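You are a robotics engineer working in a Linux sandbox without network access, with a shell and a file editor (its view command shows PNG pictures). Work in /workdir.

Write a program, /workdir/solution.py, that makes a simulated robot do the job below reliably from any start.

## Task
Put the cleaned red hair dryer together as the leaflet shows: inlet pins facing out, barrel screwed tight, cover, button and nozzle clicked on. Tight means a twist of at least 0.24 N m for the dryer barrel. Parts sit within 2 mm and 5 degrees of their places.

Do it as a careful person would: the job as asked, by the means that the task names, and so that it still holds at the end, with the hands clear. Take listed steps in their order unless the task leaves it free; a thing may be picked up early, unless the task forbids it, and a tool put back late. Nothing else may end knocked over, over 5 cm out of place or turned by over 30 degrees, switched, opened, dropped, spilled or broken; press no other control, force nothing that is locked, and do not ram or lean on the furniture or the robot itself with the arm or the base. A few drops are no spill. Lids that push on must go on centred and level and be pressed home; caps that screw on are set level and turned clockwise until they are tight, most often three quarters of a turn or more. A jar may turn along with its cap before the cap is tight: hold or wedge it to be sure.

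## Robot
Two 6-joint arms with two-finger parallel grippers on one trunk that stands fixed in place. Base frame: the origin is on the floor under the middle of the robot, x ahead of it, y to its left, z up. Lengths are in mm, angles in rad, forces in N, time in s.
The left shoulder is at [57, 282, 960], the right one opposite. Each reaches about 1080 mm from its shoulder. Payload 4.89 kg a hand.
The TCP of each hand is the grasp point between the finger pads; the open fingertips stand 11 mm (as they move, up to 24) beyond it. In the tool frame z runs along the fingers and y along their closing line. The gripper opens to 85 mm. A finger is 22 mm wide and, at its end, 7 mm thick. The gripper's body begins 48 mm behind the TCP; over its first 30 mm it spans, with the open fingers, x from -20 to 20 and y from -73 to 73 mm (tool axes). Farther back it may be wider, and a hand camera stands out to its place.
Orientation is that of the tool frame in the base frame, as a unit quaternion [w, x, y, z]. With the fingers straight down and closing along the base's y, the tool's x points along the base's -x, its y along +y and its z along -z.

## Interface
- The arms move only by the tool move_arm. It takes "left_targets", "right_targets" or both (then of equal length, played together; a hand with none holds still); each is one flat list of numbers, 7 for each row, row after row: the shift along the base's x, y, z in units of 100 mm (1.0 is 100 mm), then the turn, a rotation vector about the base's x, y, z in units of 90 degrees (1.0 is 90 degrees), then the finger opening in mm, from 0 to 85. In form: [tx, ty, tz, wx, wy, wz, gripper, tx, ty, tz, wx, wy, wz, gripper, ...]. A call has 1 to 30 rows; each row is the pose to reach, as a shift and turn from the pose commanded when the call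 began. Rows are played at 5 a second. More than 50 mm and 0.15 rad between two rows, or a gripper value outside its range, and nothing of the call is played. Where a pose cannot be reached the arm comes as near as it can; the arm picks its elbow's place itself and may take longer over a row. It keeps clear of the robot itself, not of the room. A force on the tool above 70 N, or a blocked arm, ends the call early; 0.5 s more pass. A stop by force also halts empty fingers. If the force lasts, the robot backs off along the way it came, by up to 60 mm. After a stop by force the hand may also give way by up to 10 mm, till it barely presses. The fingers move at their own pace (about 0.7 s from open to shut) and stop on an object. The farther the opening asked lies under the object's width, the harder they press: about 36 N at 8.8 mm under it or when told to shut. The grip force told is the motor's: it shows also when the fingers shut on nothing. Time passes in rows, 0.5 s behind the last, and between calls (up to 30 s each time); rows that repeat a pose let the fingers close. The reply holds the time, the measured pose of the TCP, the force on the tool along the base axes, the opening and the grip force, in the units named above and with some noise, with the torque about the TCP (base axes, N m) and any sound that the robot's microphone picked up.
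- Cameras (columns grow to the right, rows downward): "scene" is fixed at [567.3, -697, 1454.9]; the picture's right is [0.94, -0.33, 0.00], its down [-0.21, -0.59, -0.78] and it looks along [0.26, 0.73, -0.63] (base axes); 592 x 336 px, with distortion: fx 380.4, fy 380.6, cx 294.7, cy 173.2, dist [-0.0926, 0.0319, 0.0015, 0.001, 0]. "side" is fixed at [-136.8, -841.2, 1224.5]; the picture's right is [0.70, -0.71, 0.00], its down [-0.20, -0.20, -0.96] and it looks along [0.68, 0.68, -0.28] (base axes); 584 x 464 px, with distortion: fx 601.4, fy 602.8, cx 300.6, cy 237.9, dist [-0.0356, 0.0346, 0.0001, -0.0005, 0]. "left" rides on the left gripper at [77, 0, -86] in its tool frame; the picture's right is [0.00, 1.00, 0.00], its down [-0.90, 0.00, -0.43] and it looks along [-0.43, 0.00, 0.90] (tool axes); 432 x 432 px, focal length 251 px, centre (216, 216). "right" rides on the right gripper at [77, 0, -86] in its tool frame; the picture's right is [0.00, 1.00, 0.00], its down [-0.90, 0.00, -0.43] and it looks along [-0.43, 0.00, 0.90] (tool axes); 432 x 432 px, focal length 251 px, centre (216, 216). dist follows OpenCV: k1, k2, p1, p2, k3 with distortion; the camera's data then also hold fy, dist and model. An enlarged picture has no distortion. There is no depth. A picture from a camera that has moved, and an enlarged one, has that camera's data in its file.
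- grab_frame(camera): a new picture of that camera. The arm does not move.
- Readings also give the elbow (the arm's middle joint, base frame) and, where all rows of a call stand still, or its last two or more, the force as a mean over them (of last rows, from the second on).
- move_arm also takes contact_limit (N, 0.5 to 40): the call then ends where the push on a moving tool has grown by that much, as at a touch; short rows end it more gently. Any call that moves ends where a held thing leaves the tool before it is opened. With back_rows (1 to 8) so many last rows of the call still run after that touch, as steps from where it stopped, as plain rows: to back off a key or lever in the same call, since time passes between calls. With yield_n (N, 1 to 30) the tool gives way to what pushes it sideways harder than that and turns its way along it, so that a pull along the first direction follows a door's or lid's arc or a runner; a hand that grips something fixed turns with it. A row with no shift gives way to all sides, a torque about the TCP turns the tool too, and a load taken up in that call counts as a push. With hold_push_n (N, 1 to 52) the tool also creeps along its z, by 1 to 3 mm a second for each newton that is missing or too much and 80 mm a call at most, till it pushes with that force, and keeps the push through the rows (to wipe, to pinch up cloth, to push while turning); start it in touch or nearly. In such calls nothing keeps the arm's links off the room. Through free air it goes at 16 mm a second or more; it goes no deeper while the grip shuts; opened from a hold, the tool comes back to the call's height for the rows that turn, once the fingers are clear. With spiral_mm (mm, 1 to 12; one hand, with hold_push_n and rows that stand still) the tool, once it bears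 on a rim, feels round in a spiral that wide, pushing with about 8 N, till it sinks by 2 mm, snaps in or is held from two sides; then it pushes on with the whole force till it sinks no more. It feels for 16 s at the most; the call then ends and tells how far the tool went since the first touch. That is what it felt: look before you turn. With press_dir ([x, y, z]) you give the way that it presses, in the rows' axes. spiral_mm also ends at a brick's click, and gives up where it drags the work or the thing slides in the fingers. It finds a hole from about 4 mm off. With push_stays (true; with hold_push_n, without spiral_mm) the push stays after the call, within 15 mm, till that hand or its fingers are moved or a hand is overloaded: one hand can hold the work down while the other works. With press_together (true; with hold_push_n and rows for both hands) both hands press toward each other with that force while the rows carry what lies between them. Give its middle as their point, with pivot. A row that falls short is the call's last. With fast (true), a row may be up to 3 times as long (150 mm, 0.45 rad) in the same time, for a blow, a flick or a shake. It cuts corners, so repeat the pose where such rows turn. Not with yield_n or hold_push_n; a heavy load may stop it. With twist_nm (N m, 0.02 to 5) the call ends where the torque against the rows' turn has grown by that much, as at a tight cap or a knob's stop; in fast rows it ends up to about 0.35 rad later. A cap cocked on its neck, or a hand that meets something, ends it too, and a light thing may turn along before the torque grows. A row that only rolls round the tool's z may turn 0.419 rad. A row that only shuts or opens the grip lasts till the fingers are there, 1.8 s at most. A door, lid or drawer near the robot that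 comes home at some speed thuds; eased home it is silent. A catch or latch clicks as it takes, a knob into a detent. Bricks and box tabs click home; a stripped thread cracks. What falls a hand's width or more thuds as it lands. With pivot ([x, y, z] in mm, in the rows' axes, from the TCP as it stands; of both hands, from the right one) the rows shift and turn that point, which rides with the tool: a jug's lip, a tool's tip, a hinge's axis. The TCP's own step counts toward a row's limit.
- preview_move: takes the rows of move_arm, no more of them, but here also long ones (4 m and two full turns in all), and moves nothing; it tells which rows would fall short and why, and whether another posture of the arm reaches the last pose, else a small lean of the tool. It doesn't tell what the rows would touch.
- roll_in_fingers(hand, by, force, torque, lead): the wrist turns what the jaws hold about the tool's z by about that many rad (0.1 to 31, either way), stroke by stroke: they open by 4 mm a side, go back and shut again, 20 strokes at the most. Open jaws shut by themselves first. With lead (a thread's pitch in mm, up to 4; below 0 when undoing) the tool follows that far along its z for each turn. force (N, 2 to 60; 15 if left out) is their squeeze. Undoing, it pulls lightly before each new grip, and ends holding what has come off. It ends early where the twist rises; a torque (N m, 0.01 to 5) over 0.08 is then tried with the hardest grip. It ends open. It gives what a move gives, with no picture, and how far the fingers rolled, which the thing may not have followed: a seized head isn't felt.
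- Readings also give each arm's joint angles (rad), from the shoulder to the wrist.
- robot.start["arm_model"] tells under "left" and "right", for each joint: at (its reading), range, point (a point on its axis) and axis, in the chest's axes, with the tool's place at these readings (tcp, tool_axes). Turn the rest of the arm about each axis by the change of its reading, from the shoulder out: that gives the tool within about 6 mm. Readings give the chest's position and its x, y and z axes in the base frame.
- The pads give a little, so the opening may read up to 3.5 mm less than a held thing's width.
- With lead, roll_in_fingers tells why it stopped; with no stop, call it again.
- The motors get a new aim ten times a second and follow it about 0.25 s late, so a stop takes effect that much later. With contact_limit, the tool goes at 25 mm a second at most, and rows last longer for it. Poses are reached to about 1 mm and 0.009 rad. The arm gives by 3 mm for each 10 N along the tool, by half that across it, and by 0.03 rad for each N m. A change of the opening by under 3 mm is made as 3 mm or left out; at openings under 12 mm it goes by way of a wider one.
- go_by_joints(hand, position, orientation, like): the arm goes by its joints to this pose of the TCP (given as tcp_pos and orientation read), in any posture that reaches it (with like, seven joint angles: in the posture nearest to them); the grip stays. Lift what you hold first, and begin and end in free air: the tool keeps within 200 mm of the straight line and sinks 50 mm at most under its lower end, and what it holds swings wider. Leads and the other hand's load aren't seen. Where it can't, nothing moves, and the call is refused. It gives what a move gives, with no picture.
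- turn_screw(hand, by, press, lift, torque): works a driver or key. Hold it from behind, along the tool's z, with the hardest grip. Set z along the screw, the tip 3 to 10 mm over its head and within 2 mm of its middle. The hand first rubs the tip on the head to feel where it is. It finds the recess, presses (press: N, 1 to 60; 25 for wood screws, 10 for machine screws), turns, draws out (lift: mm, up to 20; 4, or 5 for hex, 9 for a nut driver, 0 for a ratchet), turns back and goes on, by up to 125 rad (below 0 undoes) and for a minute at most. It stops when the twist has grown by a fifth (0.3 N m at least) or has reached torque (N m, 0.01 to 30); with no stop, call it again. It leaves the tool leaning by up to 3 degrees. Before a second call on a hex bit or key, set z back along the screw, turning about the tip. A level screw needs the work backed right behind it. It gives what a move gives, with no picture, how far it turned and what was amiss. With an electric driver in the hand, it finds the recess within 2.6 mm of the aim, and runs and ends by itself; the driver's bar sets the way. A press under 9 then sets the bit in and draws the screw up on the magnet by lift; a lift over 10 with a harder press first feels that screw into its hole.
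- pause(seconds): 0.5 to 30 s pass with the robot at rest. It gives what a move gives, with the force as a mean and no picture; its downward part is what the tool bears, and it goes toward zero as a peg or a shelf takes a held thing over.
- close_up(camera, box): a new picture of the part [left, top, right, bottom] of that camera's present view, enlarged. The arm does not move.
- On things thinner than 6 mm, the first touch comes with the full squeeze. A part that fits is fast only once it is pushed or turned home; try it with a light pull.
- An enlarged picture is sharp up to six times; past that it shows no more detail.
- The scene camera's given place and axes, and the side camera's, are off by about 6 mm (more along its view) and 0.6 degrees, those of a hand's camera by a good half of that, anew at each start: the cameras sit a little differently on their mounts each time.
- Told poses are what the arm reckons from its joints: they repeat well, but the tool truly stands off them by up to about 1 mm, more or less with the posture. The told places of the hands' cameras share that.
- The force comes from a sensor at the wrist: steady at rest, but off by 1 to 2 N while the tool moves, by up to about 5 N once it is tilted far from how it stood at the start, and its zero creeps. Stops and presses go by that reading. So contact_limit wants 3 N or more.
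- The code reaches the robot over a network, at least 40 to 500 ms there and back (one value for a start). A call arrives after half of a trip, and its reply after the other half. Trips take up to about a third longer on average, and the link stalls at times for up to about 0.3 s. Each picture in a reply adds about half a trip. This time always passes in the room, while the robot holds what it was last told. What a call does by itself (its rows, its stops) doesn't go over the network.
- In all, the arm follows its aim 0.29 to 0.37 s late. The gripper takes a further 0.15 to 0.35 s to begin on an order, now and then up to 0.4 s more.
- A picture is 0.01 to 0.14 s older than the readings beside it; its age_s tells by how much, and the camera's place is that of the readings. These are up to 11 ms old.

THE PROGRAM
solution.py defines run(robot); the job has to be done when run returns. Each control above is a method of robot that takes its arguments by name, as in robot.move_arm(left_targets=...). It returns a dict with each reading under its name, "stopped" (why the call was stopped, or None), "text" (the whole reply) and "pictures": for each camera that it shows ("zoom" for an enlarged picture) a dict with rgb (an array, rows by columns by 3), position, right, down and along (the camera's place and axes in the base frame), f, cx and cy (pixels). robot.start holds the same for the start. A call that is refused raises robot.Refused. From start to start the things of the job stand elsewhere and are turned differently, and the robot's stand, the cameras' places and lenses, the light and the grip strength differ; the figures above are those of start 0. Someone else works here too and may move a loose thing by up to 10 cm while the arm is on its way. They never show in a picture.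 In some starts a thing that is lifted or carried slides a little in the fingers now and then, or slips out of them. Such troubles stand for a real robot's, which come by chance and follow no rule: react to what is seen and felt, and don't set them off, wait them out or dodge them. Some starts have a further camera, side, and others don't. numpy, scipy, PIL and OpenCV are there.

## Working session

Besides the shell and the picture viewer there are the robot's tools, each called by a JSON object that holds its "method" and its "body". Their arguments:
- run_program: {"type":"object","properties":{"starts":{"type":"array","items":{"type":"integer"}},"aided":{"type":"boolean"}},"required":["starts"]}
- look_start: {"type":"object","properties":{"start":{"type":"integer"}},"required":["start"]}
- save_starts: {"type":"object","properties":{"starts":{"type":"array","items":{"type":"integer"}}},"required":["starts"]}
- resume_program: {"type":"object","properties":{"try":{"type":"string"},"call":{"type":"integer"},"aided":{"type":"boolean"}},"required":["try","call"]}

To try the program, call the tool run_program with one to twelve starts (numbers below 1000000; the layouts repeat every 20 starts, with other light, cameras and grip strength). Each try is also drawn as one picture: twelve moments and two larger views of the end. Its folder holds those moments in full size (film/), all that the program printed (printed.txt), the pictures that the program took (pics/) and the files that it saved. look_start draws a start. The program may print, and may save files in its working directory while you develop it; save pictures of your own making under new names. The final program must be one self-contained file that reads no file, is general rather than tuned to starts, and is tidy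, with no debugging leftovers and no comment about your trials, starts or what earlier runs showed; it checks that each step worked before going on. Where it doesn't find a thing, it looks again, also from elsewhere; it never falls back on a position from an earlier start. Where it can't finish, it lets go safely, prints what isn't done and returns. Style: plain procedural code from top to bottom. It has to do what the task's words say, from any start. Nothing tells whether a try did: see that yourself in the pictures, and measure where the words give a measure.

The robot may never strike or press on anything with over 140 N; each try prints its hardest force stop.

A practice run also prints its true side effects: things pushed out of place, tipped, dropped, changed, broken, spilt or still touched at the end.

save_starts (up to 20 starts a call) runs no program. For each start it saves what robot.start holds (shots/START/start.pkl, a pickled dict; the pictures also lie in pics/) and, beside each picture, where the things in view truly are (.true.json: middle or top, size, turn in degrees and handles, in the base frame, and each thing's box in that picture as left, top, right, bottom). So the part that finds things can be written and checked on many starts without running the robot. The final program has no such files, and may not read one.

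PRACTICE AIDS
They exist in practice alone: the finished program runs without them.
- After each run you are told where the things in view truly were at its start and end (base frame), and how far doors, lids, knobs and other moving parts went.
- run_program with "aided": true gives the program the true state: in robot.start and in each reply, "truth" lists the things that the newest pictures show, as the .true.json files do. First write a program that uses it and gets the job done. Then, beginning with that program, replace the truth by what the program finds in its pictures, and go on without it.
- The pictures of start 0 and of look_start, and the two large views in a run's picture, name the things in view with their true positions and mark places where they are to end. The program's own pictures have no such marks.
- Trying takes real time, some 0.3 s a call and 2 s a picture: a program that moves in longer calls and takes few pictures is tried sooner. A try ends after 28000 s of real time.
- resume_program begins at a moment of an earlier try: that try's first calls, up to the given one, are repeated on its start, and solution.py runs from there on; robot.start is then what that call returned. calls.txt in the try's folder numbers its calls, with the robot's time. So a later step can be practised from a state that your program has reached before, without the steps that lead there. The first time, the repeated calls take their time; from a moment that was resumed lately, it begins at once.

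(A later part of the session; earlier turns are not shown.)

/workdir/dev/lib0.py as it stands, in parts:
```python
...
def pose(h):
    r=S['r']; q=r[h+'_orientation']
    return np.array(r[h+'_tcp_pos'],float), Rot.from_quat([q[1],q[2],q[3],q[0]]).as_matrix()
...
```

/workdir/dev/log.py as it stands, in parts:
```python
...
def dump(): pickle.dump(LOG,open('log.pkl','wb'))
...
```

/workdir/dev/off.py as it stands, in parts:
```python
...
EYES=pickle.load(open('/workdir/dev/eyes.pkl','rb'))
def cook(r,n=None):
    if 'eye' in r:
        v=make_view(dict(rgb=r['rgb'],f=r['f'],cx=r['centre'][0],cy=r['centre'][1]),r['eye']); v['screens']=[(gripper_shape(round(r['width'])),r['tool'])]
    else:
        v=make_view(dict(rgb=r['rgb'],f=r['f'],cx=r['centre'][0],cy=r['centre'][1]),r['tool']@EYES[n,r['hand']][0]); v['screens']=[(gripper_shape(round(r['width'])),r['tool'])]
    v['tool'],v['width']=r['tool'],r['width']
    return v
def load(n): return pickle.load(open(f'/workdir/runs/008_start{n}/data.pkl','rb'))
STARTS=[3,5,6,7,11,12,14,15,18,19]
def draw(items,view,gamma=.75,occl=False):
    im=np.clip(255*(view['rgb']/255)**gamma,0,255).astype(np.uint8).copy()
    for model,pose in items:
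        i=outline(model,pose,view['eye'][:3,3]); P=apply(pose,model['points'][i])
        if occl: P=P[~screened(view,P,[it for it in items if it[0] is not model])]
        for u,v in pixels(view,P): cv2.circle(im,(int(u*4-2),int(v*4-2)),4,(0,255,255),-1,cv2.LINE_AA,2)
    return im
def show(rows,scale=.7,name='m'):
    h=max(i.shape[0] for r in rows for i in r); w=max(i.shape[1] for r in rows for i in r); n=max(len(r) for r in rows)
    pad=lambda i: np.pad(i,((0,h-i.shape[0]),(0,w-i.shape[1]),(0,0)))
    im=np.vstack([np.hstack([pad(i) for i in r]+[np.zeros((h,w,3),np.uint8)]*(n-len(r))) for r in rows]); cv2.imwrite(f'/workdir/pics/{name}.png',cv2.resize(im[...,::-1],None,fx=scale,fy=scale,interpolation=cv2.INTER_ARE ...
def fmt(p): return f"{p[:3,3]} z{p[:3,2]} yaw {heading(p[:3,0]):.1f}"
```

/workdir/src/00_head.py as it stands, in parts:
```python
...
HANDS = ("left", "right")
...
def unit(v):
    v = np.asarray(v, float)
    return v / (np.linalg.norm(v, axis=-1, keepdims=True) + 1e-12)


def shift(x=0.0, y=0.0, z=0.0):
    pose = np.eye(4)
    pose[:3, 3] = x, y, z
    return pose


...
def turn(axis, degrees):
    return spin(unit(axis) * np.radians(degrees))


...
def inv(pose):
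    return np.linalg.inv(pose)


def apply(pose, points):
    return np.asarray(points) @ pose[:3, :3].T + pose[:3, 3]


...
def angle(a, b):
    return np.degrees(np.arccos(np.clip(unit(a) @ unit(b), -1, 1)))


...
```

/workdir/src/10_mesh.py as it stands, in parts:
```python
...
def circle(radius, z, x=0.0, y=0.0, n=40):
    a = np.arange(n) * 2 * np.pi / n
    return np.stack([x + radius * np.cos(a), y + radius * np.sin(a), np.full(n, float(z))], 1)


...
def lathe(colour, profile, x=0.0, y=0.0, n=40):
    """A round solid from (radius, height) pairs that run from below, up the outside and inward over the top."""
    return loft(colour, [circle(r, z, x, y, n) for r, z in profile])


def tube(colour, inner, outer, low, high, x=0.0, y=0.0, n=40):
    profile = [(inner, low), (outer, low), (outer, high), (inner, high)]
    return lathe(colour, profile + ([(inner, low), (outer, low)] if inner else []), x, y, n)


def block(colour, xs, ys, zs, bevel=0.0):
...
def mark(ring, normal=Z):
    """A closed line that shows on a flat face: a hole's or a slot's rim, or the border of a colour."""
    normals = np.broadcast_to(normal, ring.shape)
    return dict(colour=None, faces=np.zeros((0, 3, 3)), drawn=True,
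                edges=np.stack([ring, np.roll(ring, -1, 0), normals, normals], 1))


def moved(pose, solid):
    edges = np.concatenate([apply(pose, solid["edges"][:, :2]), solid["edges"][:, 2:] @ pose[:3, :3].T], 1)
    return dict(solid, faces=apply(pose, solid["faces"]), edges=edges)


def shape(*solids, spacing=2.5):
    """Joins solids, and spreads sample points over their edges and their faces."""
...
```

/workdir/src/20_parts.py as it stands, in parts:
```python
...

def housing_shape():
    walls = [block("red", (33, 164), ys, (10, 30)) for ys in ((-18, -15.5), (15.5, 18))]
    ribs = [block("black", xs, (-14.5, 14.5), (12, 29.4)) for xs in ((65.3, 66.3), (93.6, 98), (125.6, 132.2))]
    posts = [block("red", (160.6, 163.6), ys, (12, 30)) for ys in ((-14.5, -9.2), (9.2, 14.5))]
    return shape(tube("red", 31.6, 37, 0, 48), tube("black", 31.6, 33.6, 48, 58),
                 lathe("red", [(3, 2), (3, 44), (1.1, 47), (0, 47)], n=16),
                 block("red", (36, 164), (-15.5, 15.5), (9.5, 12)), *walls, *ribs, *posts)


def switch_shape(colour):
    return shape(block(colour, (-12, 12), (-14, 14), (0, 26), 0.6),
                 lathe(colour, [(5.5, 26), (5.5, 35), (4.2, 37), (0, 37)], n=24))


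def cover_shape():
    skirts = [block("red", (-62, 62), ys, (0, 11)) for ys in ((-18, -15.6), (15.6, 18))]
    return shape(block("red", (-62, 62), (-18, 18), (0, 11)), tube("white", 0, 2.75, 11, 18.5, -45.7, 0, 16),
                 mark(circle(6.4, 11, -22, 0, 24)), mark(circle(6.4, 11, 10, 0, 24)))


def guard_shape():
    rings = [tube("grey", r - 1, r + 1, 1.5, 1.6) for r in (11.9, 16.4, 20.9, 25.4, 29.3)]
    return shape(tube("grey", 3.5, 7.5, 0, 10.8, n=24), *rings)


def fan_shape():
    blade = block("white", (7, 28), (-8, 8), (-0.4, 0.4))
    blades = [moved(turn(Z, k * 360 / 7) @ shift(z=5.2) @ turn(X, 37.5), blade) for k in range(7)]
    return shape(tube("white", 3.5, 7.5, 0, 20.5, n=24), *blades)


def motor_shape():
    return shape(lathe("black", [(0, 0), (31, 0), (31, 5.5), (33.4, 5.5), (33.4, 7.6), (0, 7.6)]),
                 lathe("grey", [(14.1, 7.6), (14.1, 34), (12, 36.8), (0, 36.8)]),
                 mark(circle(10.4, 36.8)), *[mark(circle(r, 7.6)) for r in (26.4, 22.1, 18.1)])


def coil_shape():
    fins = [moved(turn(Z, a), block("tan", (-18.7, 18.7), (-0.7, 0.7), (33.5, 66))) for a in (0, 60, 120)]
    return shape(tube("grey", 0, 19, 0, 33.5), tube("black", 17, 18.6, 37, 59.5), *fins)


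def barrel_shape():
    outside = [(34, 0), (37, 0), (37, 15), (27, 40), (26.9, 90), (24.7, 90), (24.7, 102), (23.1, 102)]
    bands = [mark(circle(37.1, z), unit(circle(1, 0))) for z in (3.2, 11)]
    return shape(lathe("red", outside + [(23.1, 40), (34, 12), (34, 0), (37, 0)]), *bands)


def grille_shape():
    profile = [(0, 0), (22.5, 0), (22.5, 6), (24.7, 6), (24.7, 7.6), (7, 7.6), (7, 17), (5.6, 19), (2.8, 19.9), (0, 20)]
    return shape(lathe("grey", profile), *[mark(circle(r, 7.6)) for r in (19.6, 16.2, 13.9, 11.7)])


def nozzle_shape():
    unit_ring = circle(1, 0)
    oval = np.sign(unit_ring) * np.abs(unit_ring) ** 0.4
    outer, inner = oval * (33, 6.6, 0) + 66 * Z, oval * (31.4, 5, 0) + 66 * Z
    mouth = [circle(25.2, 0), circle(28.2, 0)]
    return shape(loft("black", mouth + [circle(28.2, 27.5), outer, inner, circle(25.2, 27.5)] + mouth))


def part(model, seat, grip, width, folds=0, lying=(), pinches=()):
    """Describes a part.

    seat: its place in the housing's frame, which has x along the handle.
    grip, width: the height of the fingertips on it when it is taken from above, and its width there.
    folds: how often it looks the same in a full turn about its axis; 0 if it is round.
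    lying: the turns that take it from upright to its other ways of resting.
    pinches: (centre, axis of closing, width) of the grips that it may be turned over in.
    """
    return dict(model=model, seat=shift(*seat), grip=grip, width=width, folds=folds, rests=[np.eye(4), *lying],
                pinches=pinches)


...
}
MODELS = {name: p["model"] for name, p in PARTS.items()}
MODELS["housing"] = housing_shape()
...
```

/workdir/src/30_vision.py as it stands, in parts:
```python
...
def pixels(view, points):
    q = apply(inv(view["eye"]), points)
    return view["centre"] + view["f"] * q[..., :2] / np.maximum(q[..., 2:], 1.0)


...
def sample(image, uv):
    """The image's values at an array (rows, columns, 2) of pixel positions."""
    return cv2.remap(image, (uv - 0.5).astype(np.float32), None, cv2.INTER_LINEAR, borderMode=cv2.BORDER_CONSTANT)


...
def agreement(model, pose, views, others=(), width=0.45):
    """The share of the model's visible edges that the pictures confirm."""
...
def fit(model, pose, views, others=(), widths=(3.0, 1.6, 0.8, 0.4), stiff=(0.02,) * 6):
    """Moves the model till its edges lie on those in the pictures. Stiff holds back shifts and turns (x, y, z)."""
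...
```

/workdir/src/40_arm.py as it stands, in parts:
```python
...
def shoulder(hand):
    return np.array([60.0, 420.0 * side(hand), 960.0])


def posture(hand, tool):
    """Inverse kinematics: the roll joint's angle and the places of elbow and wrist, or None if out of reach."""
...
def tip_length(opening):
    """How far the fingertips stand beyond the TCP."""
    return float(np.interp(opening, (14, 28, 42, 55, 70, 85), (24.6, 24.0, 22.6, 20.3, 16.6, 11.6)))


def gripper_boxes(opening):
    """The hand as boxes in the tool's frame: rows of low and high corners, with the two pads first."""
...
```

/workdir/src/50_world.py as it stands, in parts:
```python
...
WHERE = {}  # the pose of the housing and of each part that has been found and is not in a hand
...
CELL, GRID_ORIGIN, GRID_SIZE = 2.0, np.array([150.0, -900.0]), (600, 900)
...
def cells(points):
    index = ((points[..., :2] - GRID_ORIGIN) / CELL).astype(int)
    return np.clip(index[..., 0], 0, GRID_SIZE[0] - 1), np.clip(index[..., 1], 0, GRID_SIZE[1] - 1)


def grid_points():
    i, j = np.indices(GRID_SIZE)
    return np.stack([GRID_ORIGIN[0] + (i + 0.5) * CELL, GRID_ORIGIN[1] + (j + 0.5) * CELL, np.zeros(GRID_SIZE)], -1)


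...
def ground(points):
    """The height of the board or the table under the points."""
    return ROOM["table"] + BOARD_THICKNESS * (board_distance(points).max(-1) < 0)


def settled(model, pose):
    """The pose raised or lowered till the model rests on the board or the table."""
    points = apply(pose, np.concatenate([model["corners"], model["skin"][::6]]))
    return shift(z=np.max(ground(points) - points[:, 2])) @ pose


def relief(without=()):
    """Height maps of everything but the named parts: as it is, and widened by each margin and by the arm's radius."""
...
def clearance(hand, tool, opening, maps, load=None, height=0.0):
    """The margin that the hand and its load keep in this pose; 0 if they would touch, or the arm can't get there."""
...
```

View /workdir/pics/m.png

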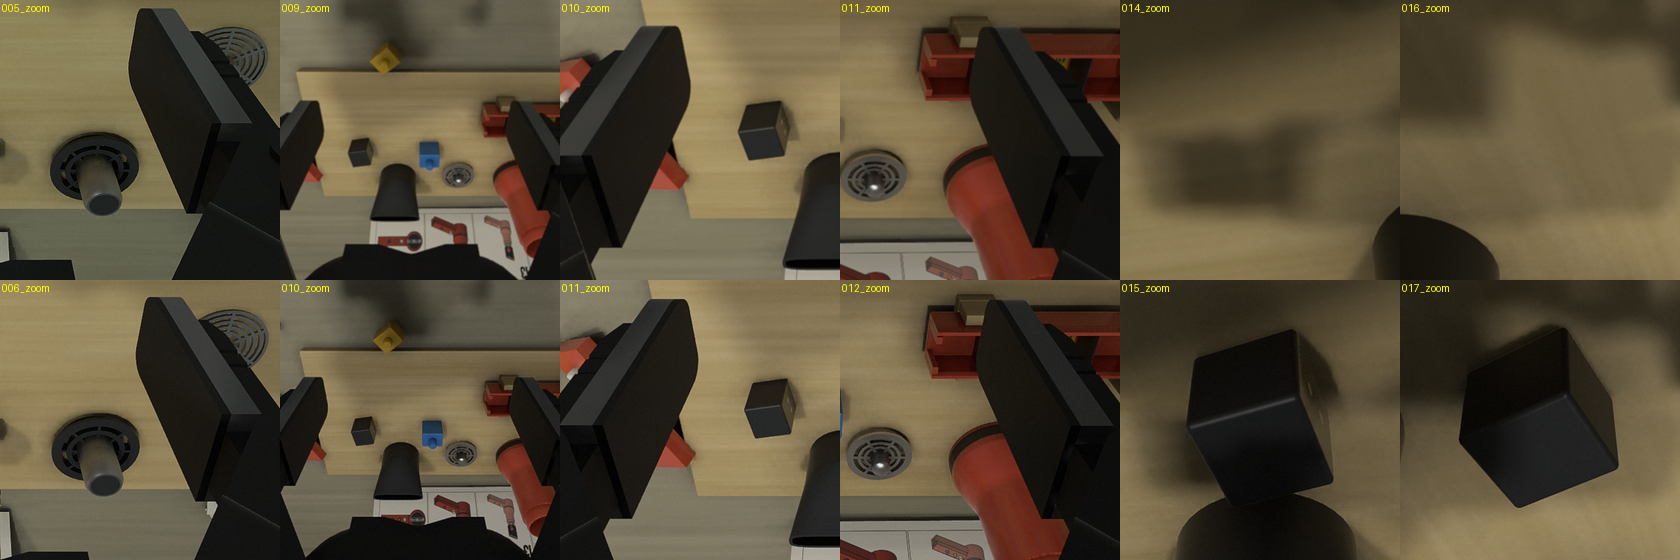

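```bash
cd /workdir && cat > /tmp/a.py <<'EOF'
exec(open('/workdir/dev/off.py').read())
def face(v,pose,s=12):
    y,z=np.meshgrid(np.arange(-16,16,1/s),np.arange(28,-2,-1/s)); P=np.stack([np.full_like(y,13),y,z],-1)
    im=np.clip(255*(sample(v['rgb'],pixels(v,apply(pose,P)))/255)**.5,0,255).astype(np.uint8)
    for k in (0,13,26): im[int((28-k)*s),::4]=(0,255,255)
    for k in (-14,0,14): im[::4,int((16+k)*s)]=(0,255,255)
    return im
r=[]
L=pickle.load(open('runs/012_start20/log.pkl','rb'))
for tag,v,W,H in L[:2]:
    v=cook(v); pose=W['cord inlet'] if 'cord inlet' in W else v['tool']@H['right'][1]
    if (v['eye'][:3,3]-pose[:3,3])@pose[:3,0]>20: r.append(face(v,pose))
m=MODELS['cord inlet']
for n in STARTS:
    T,D=load(n); t=T['cord inlet']
    if t['tilt']>3: continue
    vs=[cook(v,n) for v in D['cord inlet']]; p=shift(*t['centre'])@turn(Z,t['yaw'])@shift(z=-13); p=fit(m,p,vs,stiff=(.02,.02,.02,1e4,1e4,.02))
    v=max(vs,key=lambda v:unit(v['eye'][:3,3]-p[:3,3])@p[:3,0]); c=unit(v['eye'][:3,3]-p[:3,3])@p[:3,0]; print(n,fmt(p),t['centre'],t['yaw'],c,agreement(m,p,vs))
    if c>.3: r.append(face(v,p))
show([r[:4],r[4:8]],1)
EOF
python3 /tmp/a.py
```

```text
3 [ 810.73 -351.65  739.31] z[-0.  0.  1.] yaw -75.2 [811.0, -351.0, 753.0] -76.0 0.5453604881207552 0.6924196691313416
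6 [ 687.71 -307.18  739.12] z[-0. -0.  1.] yaw -8.5 [688.0, -307.0, 753.0] -9.0 0.48931450097098844 0.723903904491184
7 [ 666.9  -260.02  739.85] z[-0.  0.  1.] yaw 172.9 [667.0, -260.0, 753.0] 174.0 0.6125758717976567 0.6556112758291841
12 [ 694.14 -239.14  739.9 ] z[-0.  0.  1.] yaw 83.1 [694.0, -239.0, 753.0] 82.0 0.5508868671854873 0.576509400858779
14 [ 760.2  -249.05  738.44] z[0. 0. 1.] yaw 42.4 [761.0, -249.0, 753.0] 43.0 0.5930977978886202 0.6671222020167785
15 [ 701.17 -295.88  739.66] z[-0.  0.  1.] yaw -119.6 [701.0, -296.0, 753.0] -119.0 0.531196532755572 0.6475066014820698
18 [ 828.19 -147.68  751.88] z[0. 0. 1.] yaw 143.3 [829.0, -148.0, 765.0] 143.0 0.6075976526933127 0.6143055376423079
19 [ 747.79 -305.31  739.47] z[-0. -0.  1.] yaw 26.3 [748.0, -305.0, 753.0] 26.0 0.6142142598356778 0.6797069324106904
```

View /workdir/pics/m.png

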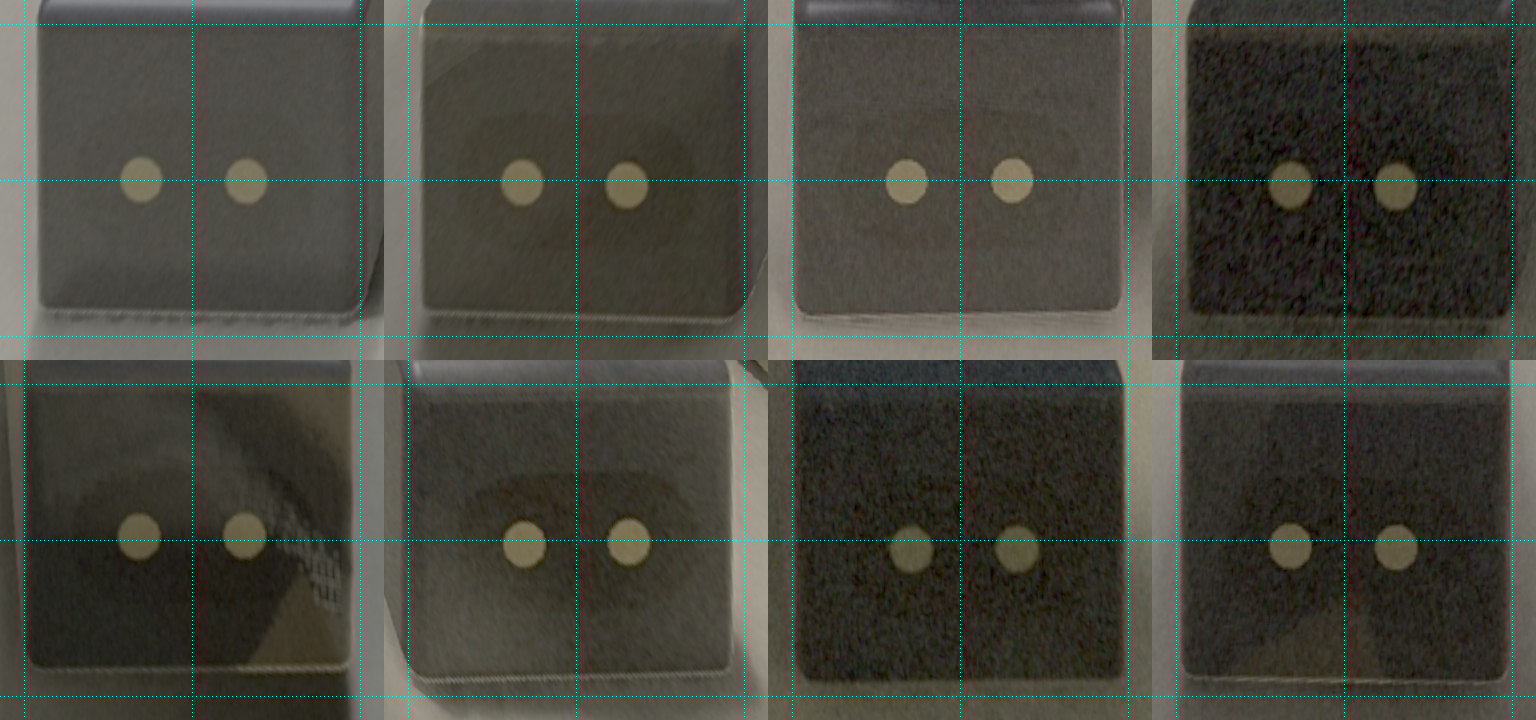

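```bash
cd /workdir && cat > /tmp/a.py <<'EOF'
exec(open('/workdir/dev/off.py').read())
rows=[]
for a,b in (((5,'cord inlet'),(11,'cord inlet')),((7,'cool button'),(3,'dryer nozzle')),((7,'dryer nozzle'),(5,'dryer barrel')),((15,'heat switch'),(18,'handle cover'))):
    r=[]
    for n,name in (a,b):
        T,D=load(n); print(n,T[name]); r+=[draw([],cook(v,n),.55) for v in D[name]]
    rows.append(r)
show(rows,.65)
m=None
for name,col,(hx,hy) in (('cord inlet','black',(13,14)),('fan switch','blue',(12,14)),('heat switch','blue',(12,14))):
  data=[]
  for n in STARTS:
    T,D=load(n); t=T[name]
    if t['tilt']<3: data.append(([cook(v,n) for v in D[name]],shift(*t['centre'])@turn(Z,t['yaw'])@shift(z=-t['size'][2]/2-.5)))
  for bev in (.6,.9,1.2,1.5):
    m=shape(block(col,(-hx,hx),(-hy,hy),(0,26),bev),*([lathe(col, [(5.5, 26), (5.5, 35), (4.2, 37), (0, 37)], n=24)] if hx==12 else []))
    print(name,bev,np.mean([agreement(m,fit(m,p,vs,widths=(1.5,.8,.4,.3),stiff=(.02,.02,.02,1e4,1e4,.02)),vs,width=.25) for vs,p in data]))
EOF
python3 /tmp/a.py
```

```text
5 {'name': 'cord inlet', 'centre': [893.0, -295.0, 753.0], 'size': [26.0, 28.0, 26.0], 'yaw': 161.0, 'tilt': 90, 'foot_top_z': [740.0, 766.0]}
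11 {'name': 'cord inlet', 'centre': [788.0, -249.0, 754.0], 'size': [26.0, 28.0, 26.0], 'yaw': -38.0, 'tilt': 90, 'foot_top_z': [740.0, 768.0]}
7 {'name': 'cool button', 'centre': [797.0, -370.0, 747.0], 'size': [14.0, 14.0, 12.0], 'yaw': -15.0, 'tilt': 90, 'foot_top_z': [739.0, 755.0]}
3 {'name': 'dryer nozzle', 'centre': [1035.0, -282.0, 762.0], 'size': [66.0, 56.0, 66.0], 'yaw': -78.0, 'tilt': 120, 'foot_top_z': [720.0, 804.0]}
7 {'name': 'dryer nozzle', 'centre': [980.0, -318.0, 779.0], 'size': [66.0, 56.0, 66.0], 'yaw': 81.0, 'tilt': 15, 'foot_top_z': [738.0, 819.0]}
5 {'name': 'dryer barrel', 'centre': [898.0, 37.0, 784.0], 'size': [74.0, 74.0, 102.0], 'yaw': -2.0, 'tilt': 98, 'foot_top_z': [740.0, 827.0]}
15 {'name': 'heat switch', 'centre': [1001.0, -163.0, 754.0], 'size': [24.0, 28.0, 37.0], 'yaw': 109.0, 'tilt': 90, 'foot_top_z': [740.0, 768.0]}
18 {'name': 'handle cover', 'centre': [892.0, -256.0, 755.0], 'size': [124.0, 36.0, 19.0], 'yaw': 151.0, 'tilt': 21, 'foot_top_z': [740.0, 771.0]}
cord inlet 0.6 0.5214485377459593
cord inlet 0.9 0.6082001982061833
cord inlet 1.2 0.67697321067947
cord inlet 1.5 0.6100368139814665
fan switch 0.6 0.5238036392911642
fan switch 0.9 0.6123306477991813
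fan switch 1.2 0.6565266035218377
fan switch 1.5 0.6015427467643144
heat switch 0.6 0.5053719889765698
heat switch 0.9 0.5808140215849588
heat switch 1.2 0.6191174896743189
heat switch 1.5 0.5796918785264136
```

View /workdir/pics/m.png

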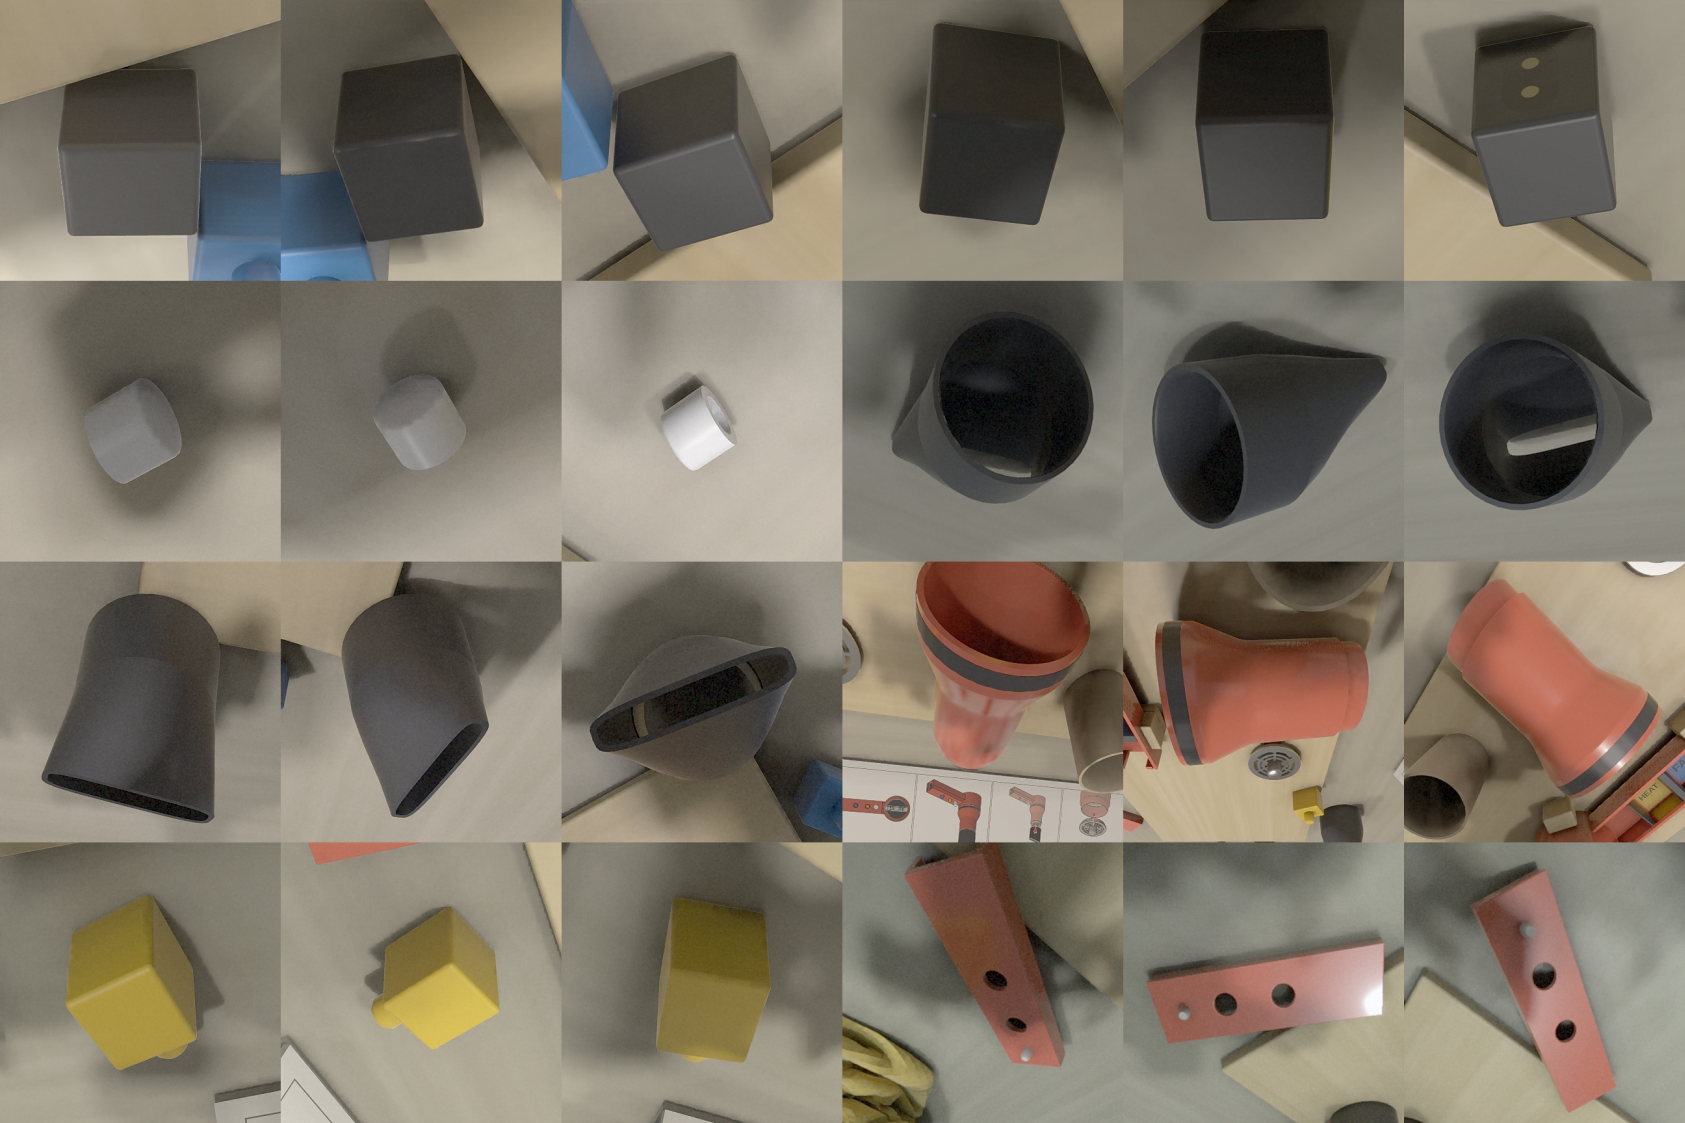

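```bash
cd /workdir && python3 - <<'EOF'
p='src/20_parts.py'; s=open(p).read()
s=s.replace('(0, 26), 0.6),\n','(0, 26), 1.2),\n')
s=s.replace('''def cover_shape():
    skirts = [block("red", (-62, 62), ys, (0, 11)) for ys in ((-18, -15.6), (15.6, 18))]
''','''def inlet_shape():
    pins = [moved(shift(13, y, 13) @ turn(Y, 90), mark(circle(1.85, 0, n=12))) for y in (-PIN_OFFSET, PIN_OFFSET)]
    return shape(block("black", (-13, 13), (-14, 14), (0, 26), 1.2), *pins)


def button_shape():
    return shape(lathe("white", [(0, 8), (3.6, 8), (3.6, 0), (7, 0), (7, 10.8), (5.8, 12), (0, 12)], n=24))


def cover_shape():
''')
s=s.replace('''def housing_shape():''','''PIN_OFFSET = 4.4


def housing_shape():''')
a=s.index('def part('); b=s.index('MODELS = ')
s=s[:a]+'''def pinch(anchor, width, depths, fitting=(), axis=Y):
    """A place to hold a part: the fingers close along the axis, with their tips some depth beyond the anchor.

    The fitting depths are those at which, held from above, it can be put into its seat.
    """
    return dict(anchor=np.array(anchor, float), width=width, depths=depths, fitting=fitting, axis=axis)


def part(model, seat, pinches, folds=0, repeat=0, lying=(), stops=(), drop=0.0, clicks=()):
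    """Describes a part.

    seat: its place in the housing's frame, which has x along the handle.
    folds: in how many ways it fits there in a full turn about its axis; 0 if in any.
    repeat: the turn about its axis after which it looks the same; 0 if it always does.
    lying: the turns that take it from upright to its other ways of resting.
    stops: the tilts at which it may be let go when it can't be stood upright at once.
    drop: how far over its seat it is let go, because the fingers reach no deeper.
    clicks: the points that it is pressed home at.
    """
    return dict(model=model, seat=shift(*seat), pinches=pinches, folds=folds, repeat=repeat,
                rests=[np.eye(4), *lying], stops=stops, drop=drop, clicks=clicks)


def switch(colour, x):
    return part(switch_shape(colour), (x, 0, 12),
                [pinch((0, 0, 13), 28, (4, 0, -4), [-6]), pinch((0, 0, 13), 24, (4, 0, -4), axis=X)],
                folds=2, repeat=180, lying=[turn(Y, 90), turn(X, 90)], stops=[90])


def disc_part(model, seat, hub, rim, overturned, repeat=0, drop=0.0):
    """A flat round part with a hub; hub and rim are (height, width), overturned is its tilt with the hub down."""
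    pinches = [pinch((0, 0, hub[0]), hub[1], (4.5, 3, 1.5), (4.5, 3)), pinch((0, 0, rim[0]), rim[1], (5, 3, 1.5))]
    return part(model, (0, 0, seat), pinches, repeat=repeat, lying=[turn(Y, overturned), turn(Y, 180)],
                stops=(40, 55, 66), drop=drop)


PARTS = {
    "cord inlet": part(inlet_shape(), (146.4, 0, 12),
                       [pinch((0, 0, 13), 28, (4, 0, -4), [-6]), pinch((0, 0, 13), 26, (4, 0, -4), [-6], X),
                        pinch((0, 0, 13), 26, (4, 0, -4), axis=Z)],
                       folds=1, repeat=360, lying=[turn(X, 90), turn(Y, 90), turn(Y, -90)], stops=[90]),
    "fan switch": switch("blue", 111.8),
    "heat switch": switch("yellow", 80),
    "handle cover": part(cover_shape(), (102, 0, 30),
                         [pinch((x, 0, 7), 36, (4.5, 3, 1.5), (4.5, 3, 1.5) * (abs(x) < 30)) for x in (0, -20, 20, -48, 48)],
                         folds=1, repeat=360, lying=[turn(X, 90), turn(X, -90), turn(Y, 175)], stops=(30, 45, 60),
                         clicks=[(-6, 0, 11)]),
    "cool button": part(button_shape(), (56.3, 0, 41), [pinch((0, 0, 7.5), 14, (4.5, 2.5, 0), (4.5, 2.5))],
                        lying=[turn(Y, 90), turn(Y, 180)], stops=[90], clicks=[(0, 0, 12)]),
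    "lint filter": disc_part(shape(tube("green", 7.5, 30.3, 0, 4.4), tube("white", 3.5, 7.5, 0, 14.4, n=24)), 3,
                             (11, 15), (2.2, 60.6), 156, drop=7),
    "hair guard": disc_part(guard_shape(), 17.4, (8, 15), (1, 60.6), 158),
    "fan wheel": disc_part(fan_shape(), 28.2, (17, 15), (5, 56), 153, repeat=360 / 7),
    "dryer motor": part(motor_shape(), (0, 0, 52.5),
                        [pinch((0, 0, 27), 28.2, (12, 8, 4), (12, 8)), pinch((0, 0, 5), 66.8, (8, 4))],
                        lying=[turn(Y, 125), turn(Y, 180)], stops=(25, 40, 125)),
    "heater coil": part(coil_shape(), (0, 0, 60), [pinch((0, 0, 28), 38, (8, 4), [4])], repeat=60,
                        lying=[turn(Y, 90)], stops=[90]),
    "heat sleeve": part(shape(tube("tan", 20.2, 21.8, 0, 70)), (0, 0, 60), [pinch((0, 0, 50), 43.6, (10, 6), [6])],
                        lying=[turn(Y, 90)]),
    "dryer barrel": part(barrel_shape(), (0, 0, 48), [pinch((0, 0, 72), 54, (14, 8), [8]), pinch((0, 0, 58), 54, [14])],
                         lying=[turn(Y, 98), turn(Y, 90), turn(Y, 180)], stops=[98]),
    "front grille": disc_part(grille_shape(), 144, (14, 14), (5, 49.4), 148),
    "dryer nozzle": part(nozzle_shape(), (0, 0, 138),
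                         [pinch((0, 0, 20), 56.4, (8, 4), (8, 4)), pinch((0, 0, 14), 56.4, (8, 4), axis=X)],
                         folds=2, repeat=180, lying=[turn(X, 90), turn(X, 120), turn(Y, 95)], stops=(20, 90),
                         clicks=[(0, 0, 66)]),
}
'''+s[b:]
open(p,'w').write(s)
EOF
cat > src/70_plan.py <<'EOF'


# ---------------------------------------------------------------- choosing grasps

ASSEMBLED = ["housing"]


def skin_of(name, pose=None):
    return apply(WHERE[name] if pose is None else pose, MODELS[name]["skin"])


def room_for_hand(name, grasp, width):
    """Whether the part leaves room for the hand when that holds it in this pose (given in the part's frame)."""
    points = apply(inv(grasp), MODELS[name]["skin"])
    alongside = (np.abs(points[:, 0]) < 12) & (points[:, 2] < tip_length(width) + 1)
    boxes = gripper_boxes(width)[2:, :, None]
    inside = np.all((points > boxes[:, 0] + 0.5) & (points < boxes[:, 1] - 0.5), axis=2)
    return not inside.any() and np.all(np.abs(points[alongside, 1]) < width / 2 + 0.8)


@lru_cache(None)
def grasps(name):
    """All ways to hold the part: the tool's pose in its frame, the width, how poor the hold is, if it can be fitted."""
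    is_round, found = PARTS[name]["folds"] == 0, []
    for order, p in enumerate(PARTS[name]["pinches"]):
        swings = range(0, 181 if is_round else 360, 10)
        ways = [(0, d, k, True) for k, d in enumerate(p["fitting"])]
        ways += [(swing, d, k, False) for swing in swings for k, d in enumerate(p["depths"])]
        for swing, depth, rank, fitting in ways:
            along = apply(turn(p["axis"], swing), -Z if p["axis"][2] == 0 else X)
            pose = shift(*p["anchor"] + (depth - tip_length(p["width"])) * along)
            pose[:3, :3] = np.stack([np.cross(p["axis"], along), p["axis"], along], 1)
            if fitting or room_for_hand(name, pose, p["width"]):
                found += [dict(pose=turn(Z, yaw) @ pose @ turn(Z, flip), width=p["width"], fitting=fitting,
                               cost=0.6 * rank + 0.3 * min(order, 2))
                          for yaw in range(0, 360 if is_round else 1, 10) for flip in (0, 180)[:2 - (is_round and not swing)]]
    return found


def strain(hand, tool):
    """A small cost for poses near the ends of the arm's reach or its wrist's roll; None if out of reach."""
    arm = posture(hand, tool)
    return arm and abs(arm["roll"]) / 250 + max(0, arm["span"] - 770) / 40


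def best_opening(hand, tool, width, maps):
    """The opening that leaves most room on the way in to a grasp, and that room; 0 if there is none."""
    best = 0, 0
    if clearance(hand, tool, width, maps):
        for gap in (7, 4.5, 2.5):
            opening = min(85, width + 2 * gap)
            if gap > best[1]:
                room = min(clearance(hand, tool @ shift(z=-back), opening, maps) for back in (0, 12, 25, 40))
                best = max(best, (opening, min(room, gap)), key=lambda option: option[1])
    return best


def seat_poses(name):
    folds = PARTS[name]["folds"]
    return [WHERE["housing"] @ PARTS[name]["seat"] @ turn(Z, yaw) for yaw in np.arange(0, 360, 360 / (folds or 24))]


def rise_over_seat(name, seat):
    """How far the part has to be over its seat to be clear of what is already assembled."""
    points = skin_of(name, seat)[::4]
    heights = relief([n for n in WHERE if n not in ASSEMBLED])[2]
    return max(0.0, float(np.max(heights[cells(points)] - points[:, 2])))


def choose_seat(hand, name, held, width, rise, maps):
    """Of the part's equal seats, the one that the hand gets it into best: (cost, turn about its axis), or None."""
    options = []
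    for k, seat in enumerate(seat_poses(name)):
        tool = shift(z=PARTS[name]["drop"]) @ seat @ inv(held)
        costs = [strain(hand, shift(z=up) @ tool) for up in (0, rise + 20)]
        if None not in costs:
            side_on = abs(tool[:3, 0] @ WHERE["housing"][:3, 0]) * (PARTS[name]["folds"] == 0)
            options.append((max(costs) + 0.3 * side_on, k, tool))
    return next(((cost, k) for cost, k, tool in sorted(options, key=lambda o: o[0])
                 if clearance(hand, tool, width + 10, maps) >= 4), None)


def plan_fitting(name):
    """The best hand, grasp and opening to take the part in and put it straight into its seat; None if none will do."""
    maps, loose_maps = relief([name]), relief(ASSEMBLED + [name])
    rise, seating, best = rise_over_seat(name, seat_poses(name)[0]), {}, None
    for grasp, hand in product([g for g in grasps(name) if g["fitting"]], HANDS):
        tool = WHERE[name] @ grasp["pose"]
        effort = strain(hand, tool)
        if effort is None or angle(tool[:3, 2], -Z) > 60:
            continue
        key = hand, (grasp["pose"][2, 3] if PARTS[name]["folds"] == 0 else id(grasp))
        if key not in seating:
            seating[key] = choose_seat(hand, name, inv(grasp["pose"]), grasp["width"], rise, loose_maps)
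        if seating[key] is None or (best and grasp["cost"] + effort + seating[key][0] > best["cost"]):
            continue
        opening, room = best_opening(hand, tool, grasp["width"], maps)
        cost = grasp["cost"] + effort + seating[key][0] + 7 / max(room, 1e-3) - 1
        if room and (best is None or cost < best["cost"]):
            best = dict(cost=cost, hand=hand, grasp=grasp, opening=opening)
    return best


def free_spots(without):
    """Level, free places within easy reach of both hands, best first."""
    points, heights = grid_points()[::2, ::2], relief(without)[0][::2, ::2]
    floor = ground(points)
    uneven = cv2.morphologyEx(floor.astype(np.float32), cv2.MORPH_GRADIENT, np.ones((3, 3))) > 1
    level = cv2.distanceTransform((~uneven).astype(np.uint8), cv2.DIST_L2, 3) * 2 * CELL
    free = cv2.distanceTransform((np.abs(heights - floor) < 1).astype(np.uint8), cv2.DIST_L2, 3) * 2 * CELL
    reach = np.min([np.linalg.norm(points - shoulder(hand) * (1, 1, 0), axis=2) for hand in HANDS], axis=0)
    left_reach = np.linalg.norm(points - shoulder("left") * (1, 1, 0), axis=2)
    to_housing = np.linalg.norm((points - WHERE["housing"][:3, 3])[..., :2], axis=2)
    merit = np.minimum(free, 100) - to_housing / 12 - 3 * np.maximum(0, left_reach - 850) - np.maximum(0, 620 - reach)
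    merit[(level < 45) | (free < 45)] = -np.inf
    spots = []
    while len(spots) < 6 and merit.max() > -np.inf:
        at = np.unravel_index(merit.argmax(), merit.shape)
        spots.append(points[at] + floor[at] * Z)
        merit[np.linalg.norm(points - points[at], axis=2) < 60] = -np.inf
    return spots


def choose_spot(hand, name, held, width, rest, spots, maps):
    """A pose in which the hand can stand the part down as it should rest; None if there is none."""
    middle = apply(rest, MODELS[name]["corners"].mean(0))
    for spot in spots:
        poses = [settled(MODELS[name], shift(*spot) @ turn(Z, yaw) @ shift(*-middle) @ rest) for yaw in range(0, 360, 20)]
        options = [(strain(hand, pose @ inv(held)), k) for k, pose in enumerate(poses)]
        for _, k in sorted(o for o in options if o[0] is not None):
            tool = shift(z=1) @ poses[k] @ inv(held)
            away = [tool, tool @ shift(z=-40), shift(z=50) @ tool]
            if clearance(hand, tool, width, maps) and min(clearance(hand, t, width + 14, maps) for t in away) >= 7:
                return poses[k]
    return None


def plan_standing(name, without=()):
    """The best way to take the part and stand it down on a free spot, upright or nearer to that; None if none."""
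    maps, spots = relief([name, *without]), free_spots([name, *without])
    tilt, options, best = angle(WHERE[name][:3, 2], Z), [], None
    stops = [0] + [sign * stop for stop in PARTS[name]["stops"] if stop < tilt - 40 for sign in (1, -1)]
    for grasp in grasps(name):
        tool = WHERE[name] @ grasp["pose"]
        lean = angle(tool[:3, 2], -Z)
        if lean < 66 and abs(tool[2, 1]) < 0.5:
            for stop in stops:
                rest = turn(grasp["pose"][:3, 1], stop)
                after = angle((rest @ grasp["pose"])[:3, 2], -Z)
                if after < 78 and (stop == 0 or angle(rest[:3, 2], Z) > 10):
                    cost = (grasp["cost"] + (lean ** 2 + after ** 2) / 1500 + 3 * abs(tool[2, 1])
                            + (stop != 0) * 4 + abs(stop) / 12)
                    options.append((cost, grasp, rest))
    places = {}
    for cost, grasp, rest in sorted(options, key=lambda o: o[0]):
        if best and cost > best["cost"]:
            break
        for hand in HANDS:
            tool = WHERE[name] @ grasp["pose"]
            effort = strain(hand, tool)
            opening, room = (0, 0) if effort is None else best_opening(hand, tool, grasp["width"], maps)
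            if room and (best is None or cost + effort + 7 / room - 1 < best["cost"]):
                key = hand, *(rest @ grasp["pose"])[2].round(2), grasp["width"], rest[2, 2]
                if key not in places:
                    places[key] = choose_spot(hand, name, inv(grasp["pose"]), grasp["width"], rest, spots[:3], maps)
                if places[key] is not None:
                    best = dict(cost=cost + effort + 7 / room - 1, hand=hand, grasp=grasp, opening=opening, rest=rest)
    return best
EOF
cat > dev/truthfit.py <<'EOF'
# fits every part's pose in the recorded data, from the truth -> dev/poses.pkl
exec(open('/workdir/dev/off.py').read())
out={}
for n in STARTS:
    T,D=load(n); out[n]={'housing':EYES[n,'left'][1]}
    for name,p in PARTS.items():
        t=T[name]; vs=[cook(v,n) for v in D[name]]; m=MODELS[name]; c=np.array([0,0,t['size'][2]/2])
        if t['tilt']<2: G=[turn(Z,t['yaw']+a) for a in ((0,) if p['folds'] or not p['repeat'] else (0,13,26,39))]
        elif t['tilt']<45: G=[turn(turn(Z,a)[:3,0],t['tilt'])@turn(Z,t['yaw']+b) for a in range(0,360,30) for b in ((0,) if p['folds'] or not p['repeat'] else (0,17,34))]
        else: G=[turn(Z,a)@turn(ax,t['tilt']) for a in range(0,360,15) for ax in ((Y,) if not p['folds'] else (X,Y))]
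        G=[shift(*t['centre'])@g@shift(*-c) for g in G]
        G=sorted(G,key=lambda g:-agreement(m,g,vs,width=1.5))[:5]
        F=[fit(m,g,vs) for g in G]; sc=[agreement(m,f,vs) for f in F]; f=F[int(np.argmax(sc))]; out[n][name]=f
        e=apply(f,c)-t['centre']; dt=angle(f[:3,2],Z)-t['tilt']
        if max(sc)<.55 or np.abs(e).max()>1.6 or abs(dt)>2: print(n,name,round(max(sc),2),e,round(dt,1),t['tilt'],flush=True)
pickle.dump(out,open('/workdir/dev/poses.pkl','wb'))
EOF
time python3 dev/truthfit.py
```

```text
real	0m47.440s
user	1m13.423s
sys	0m0.184s
```

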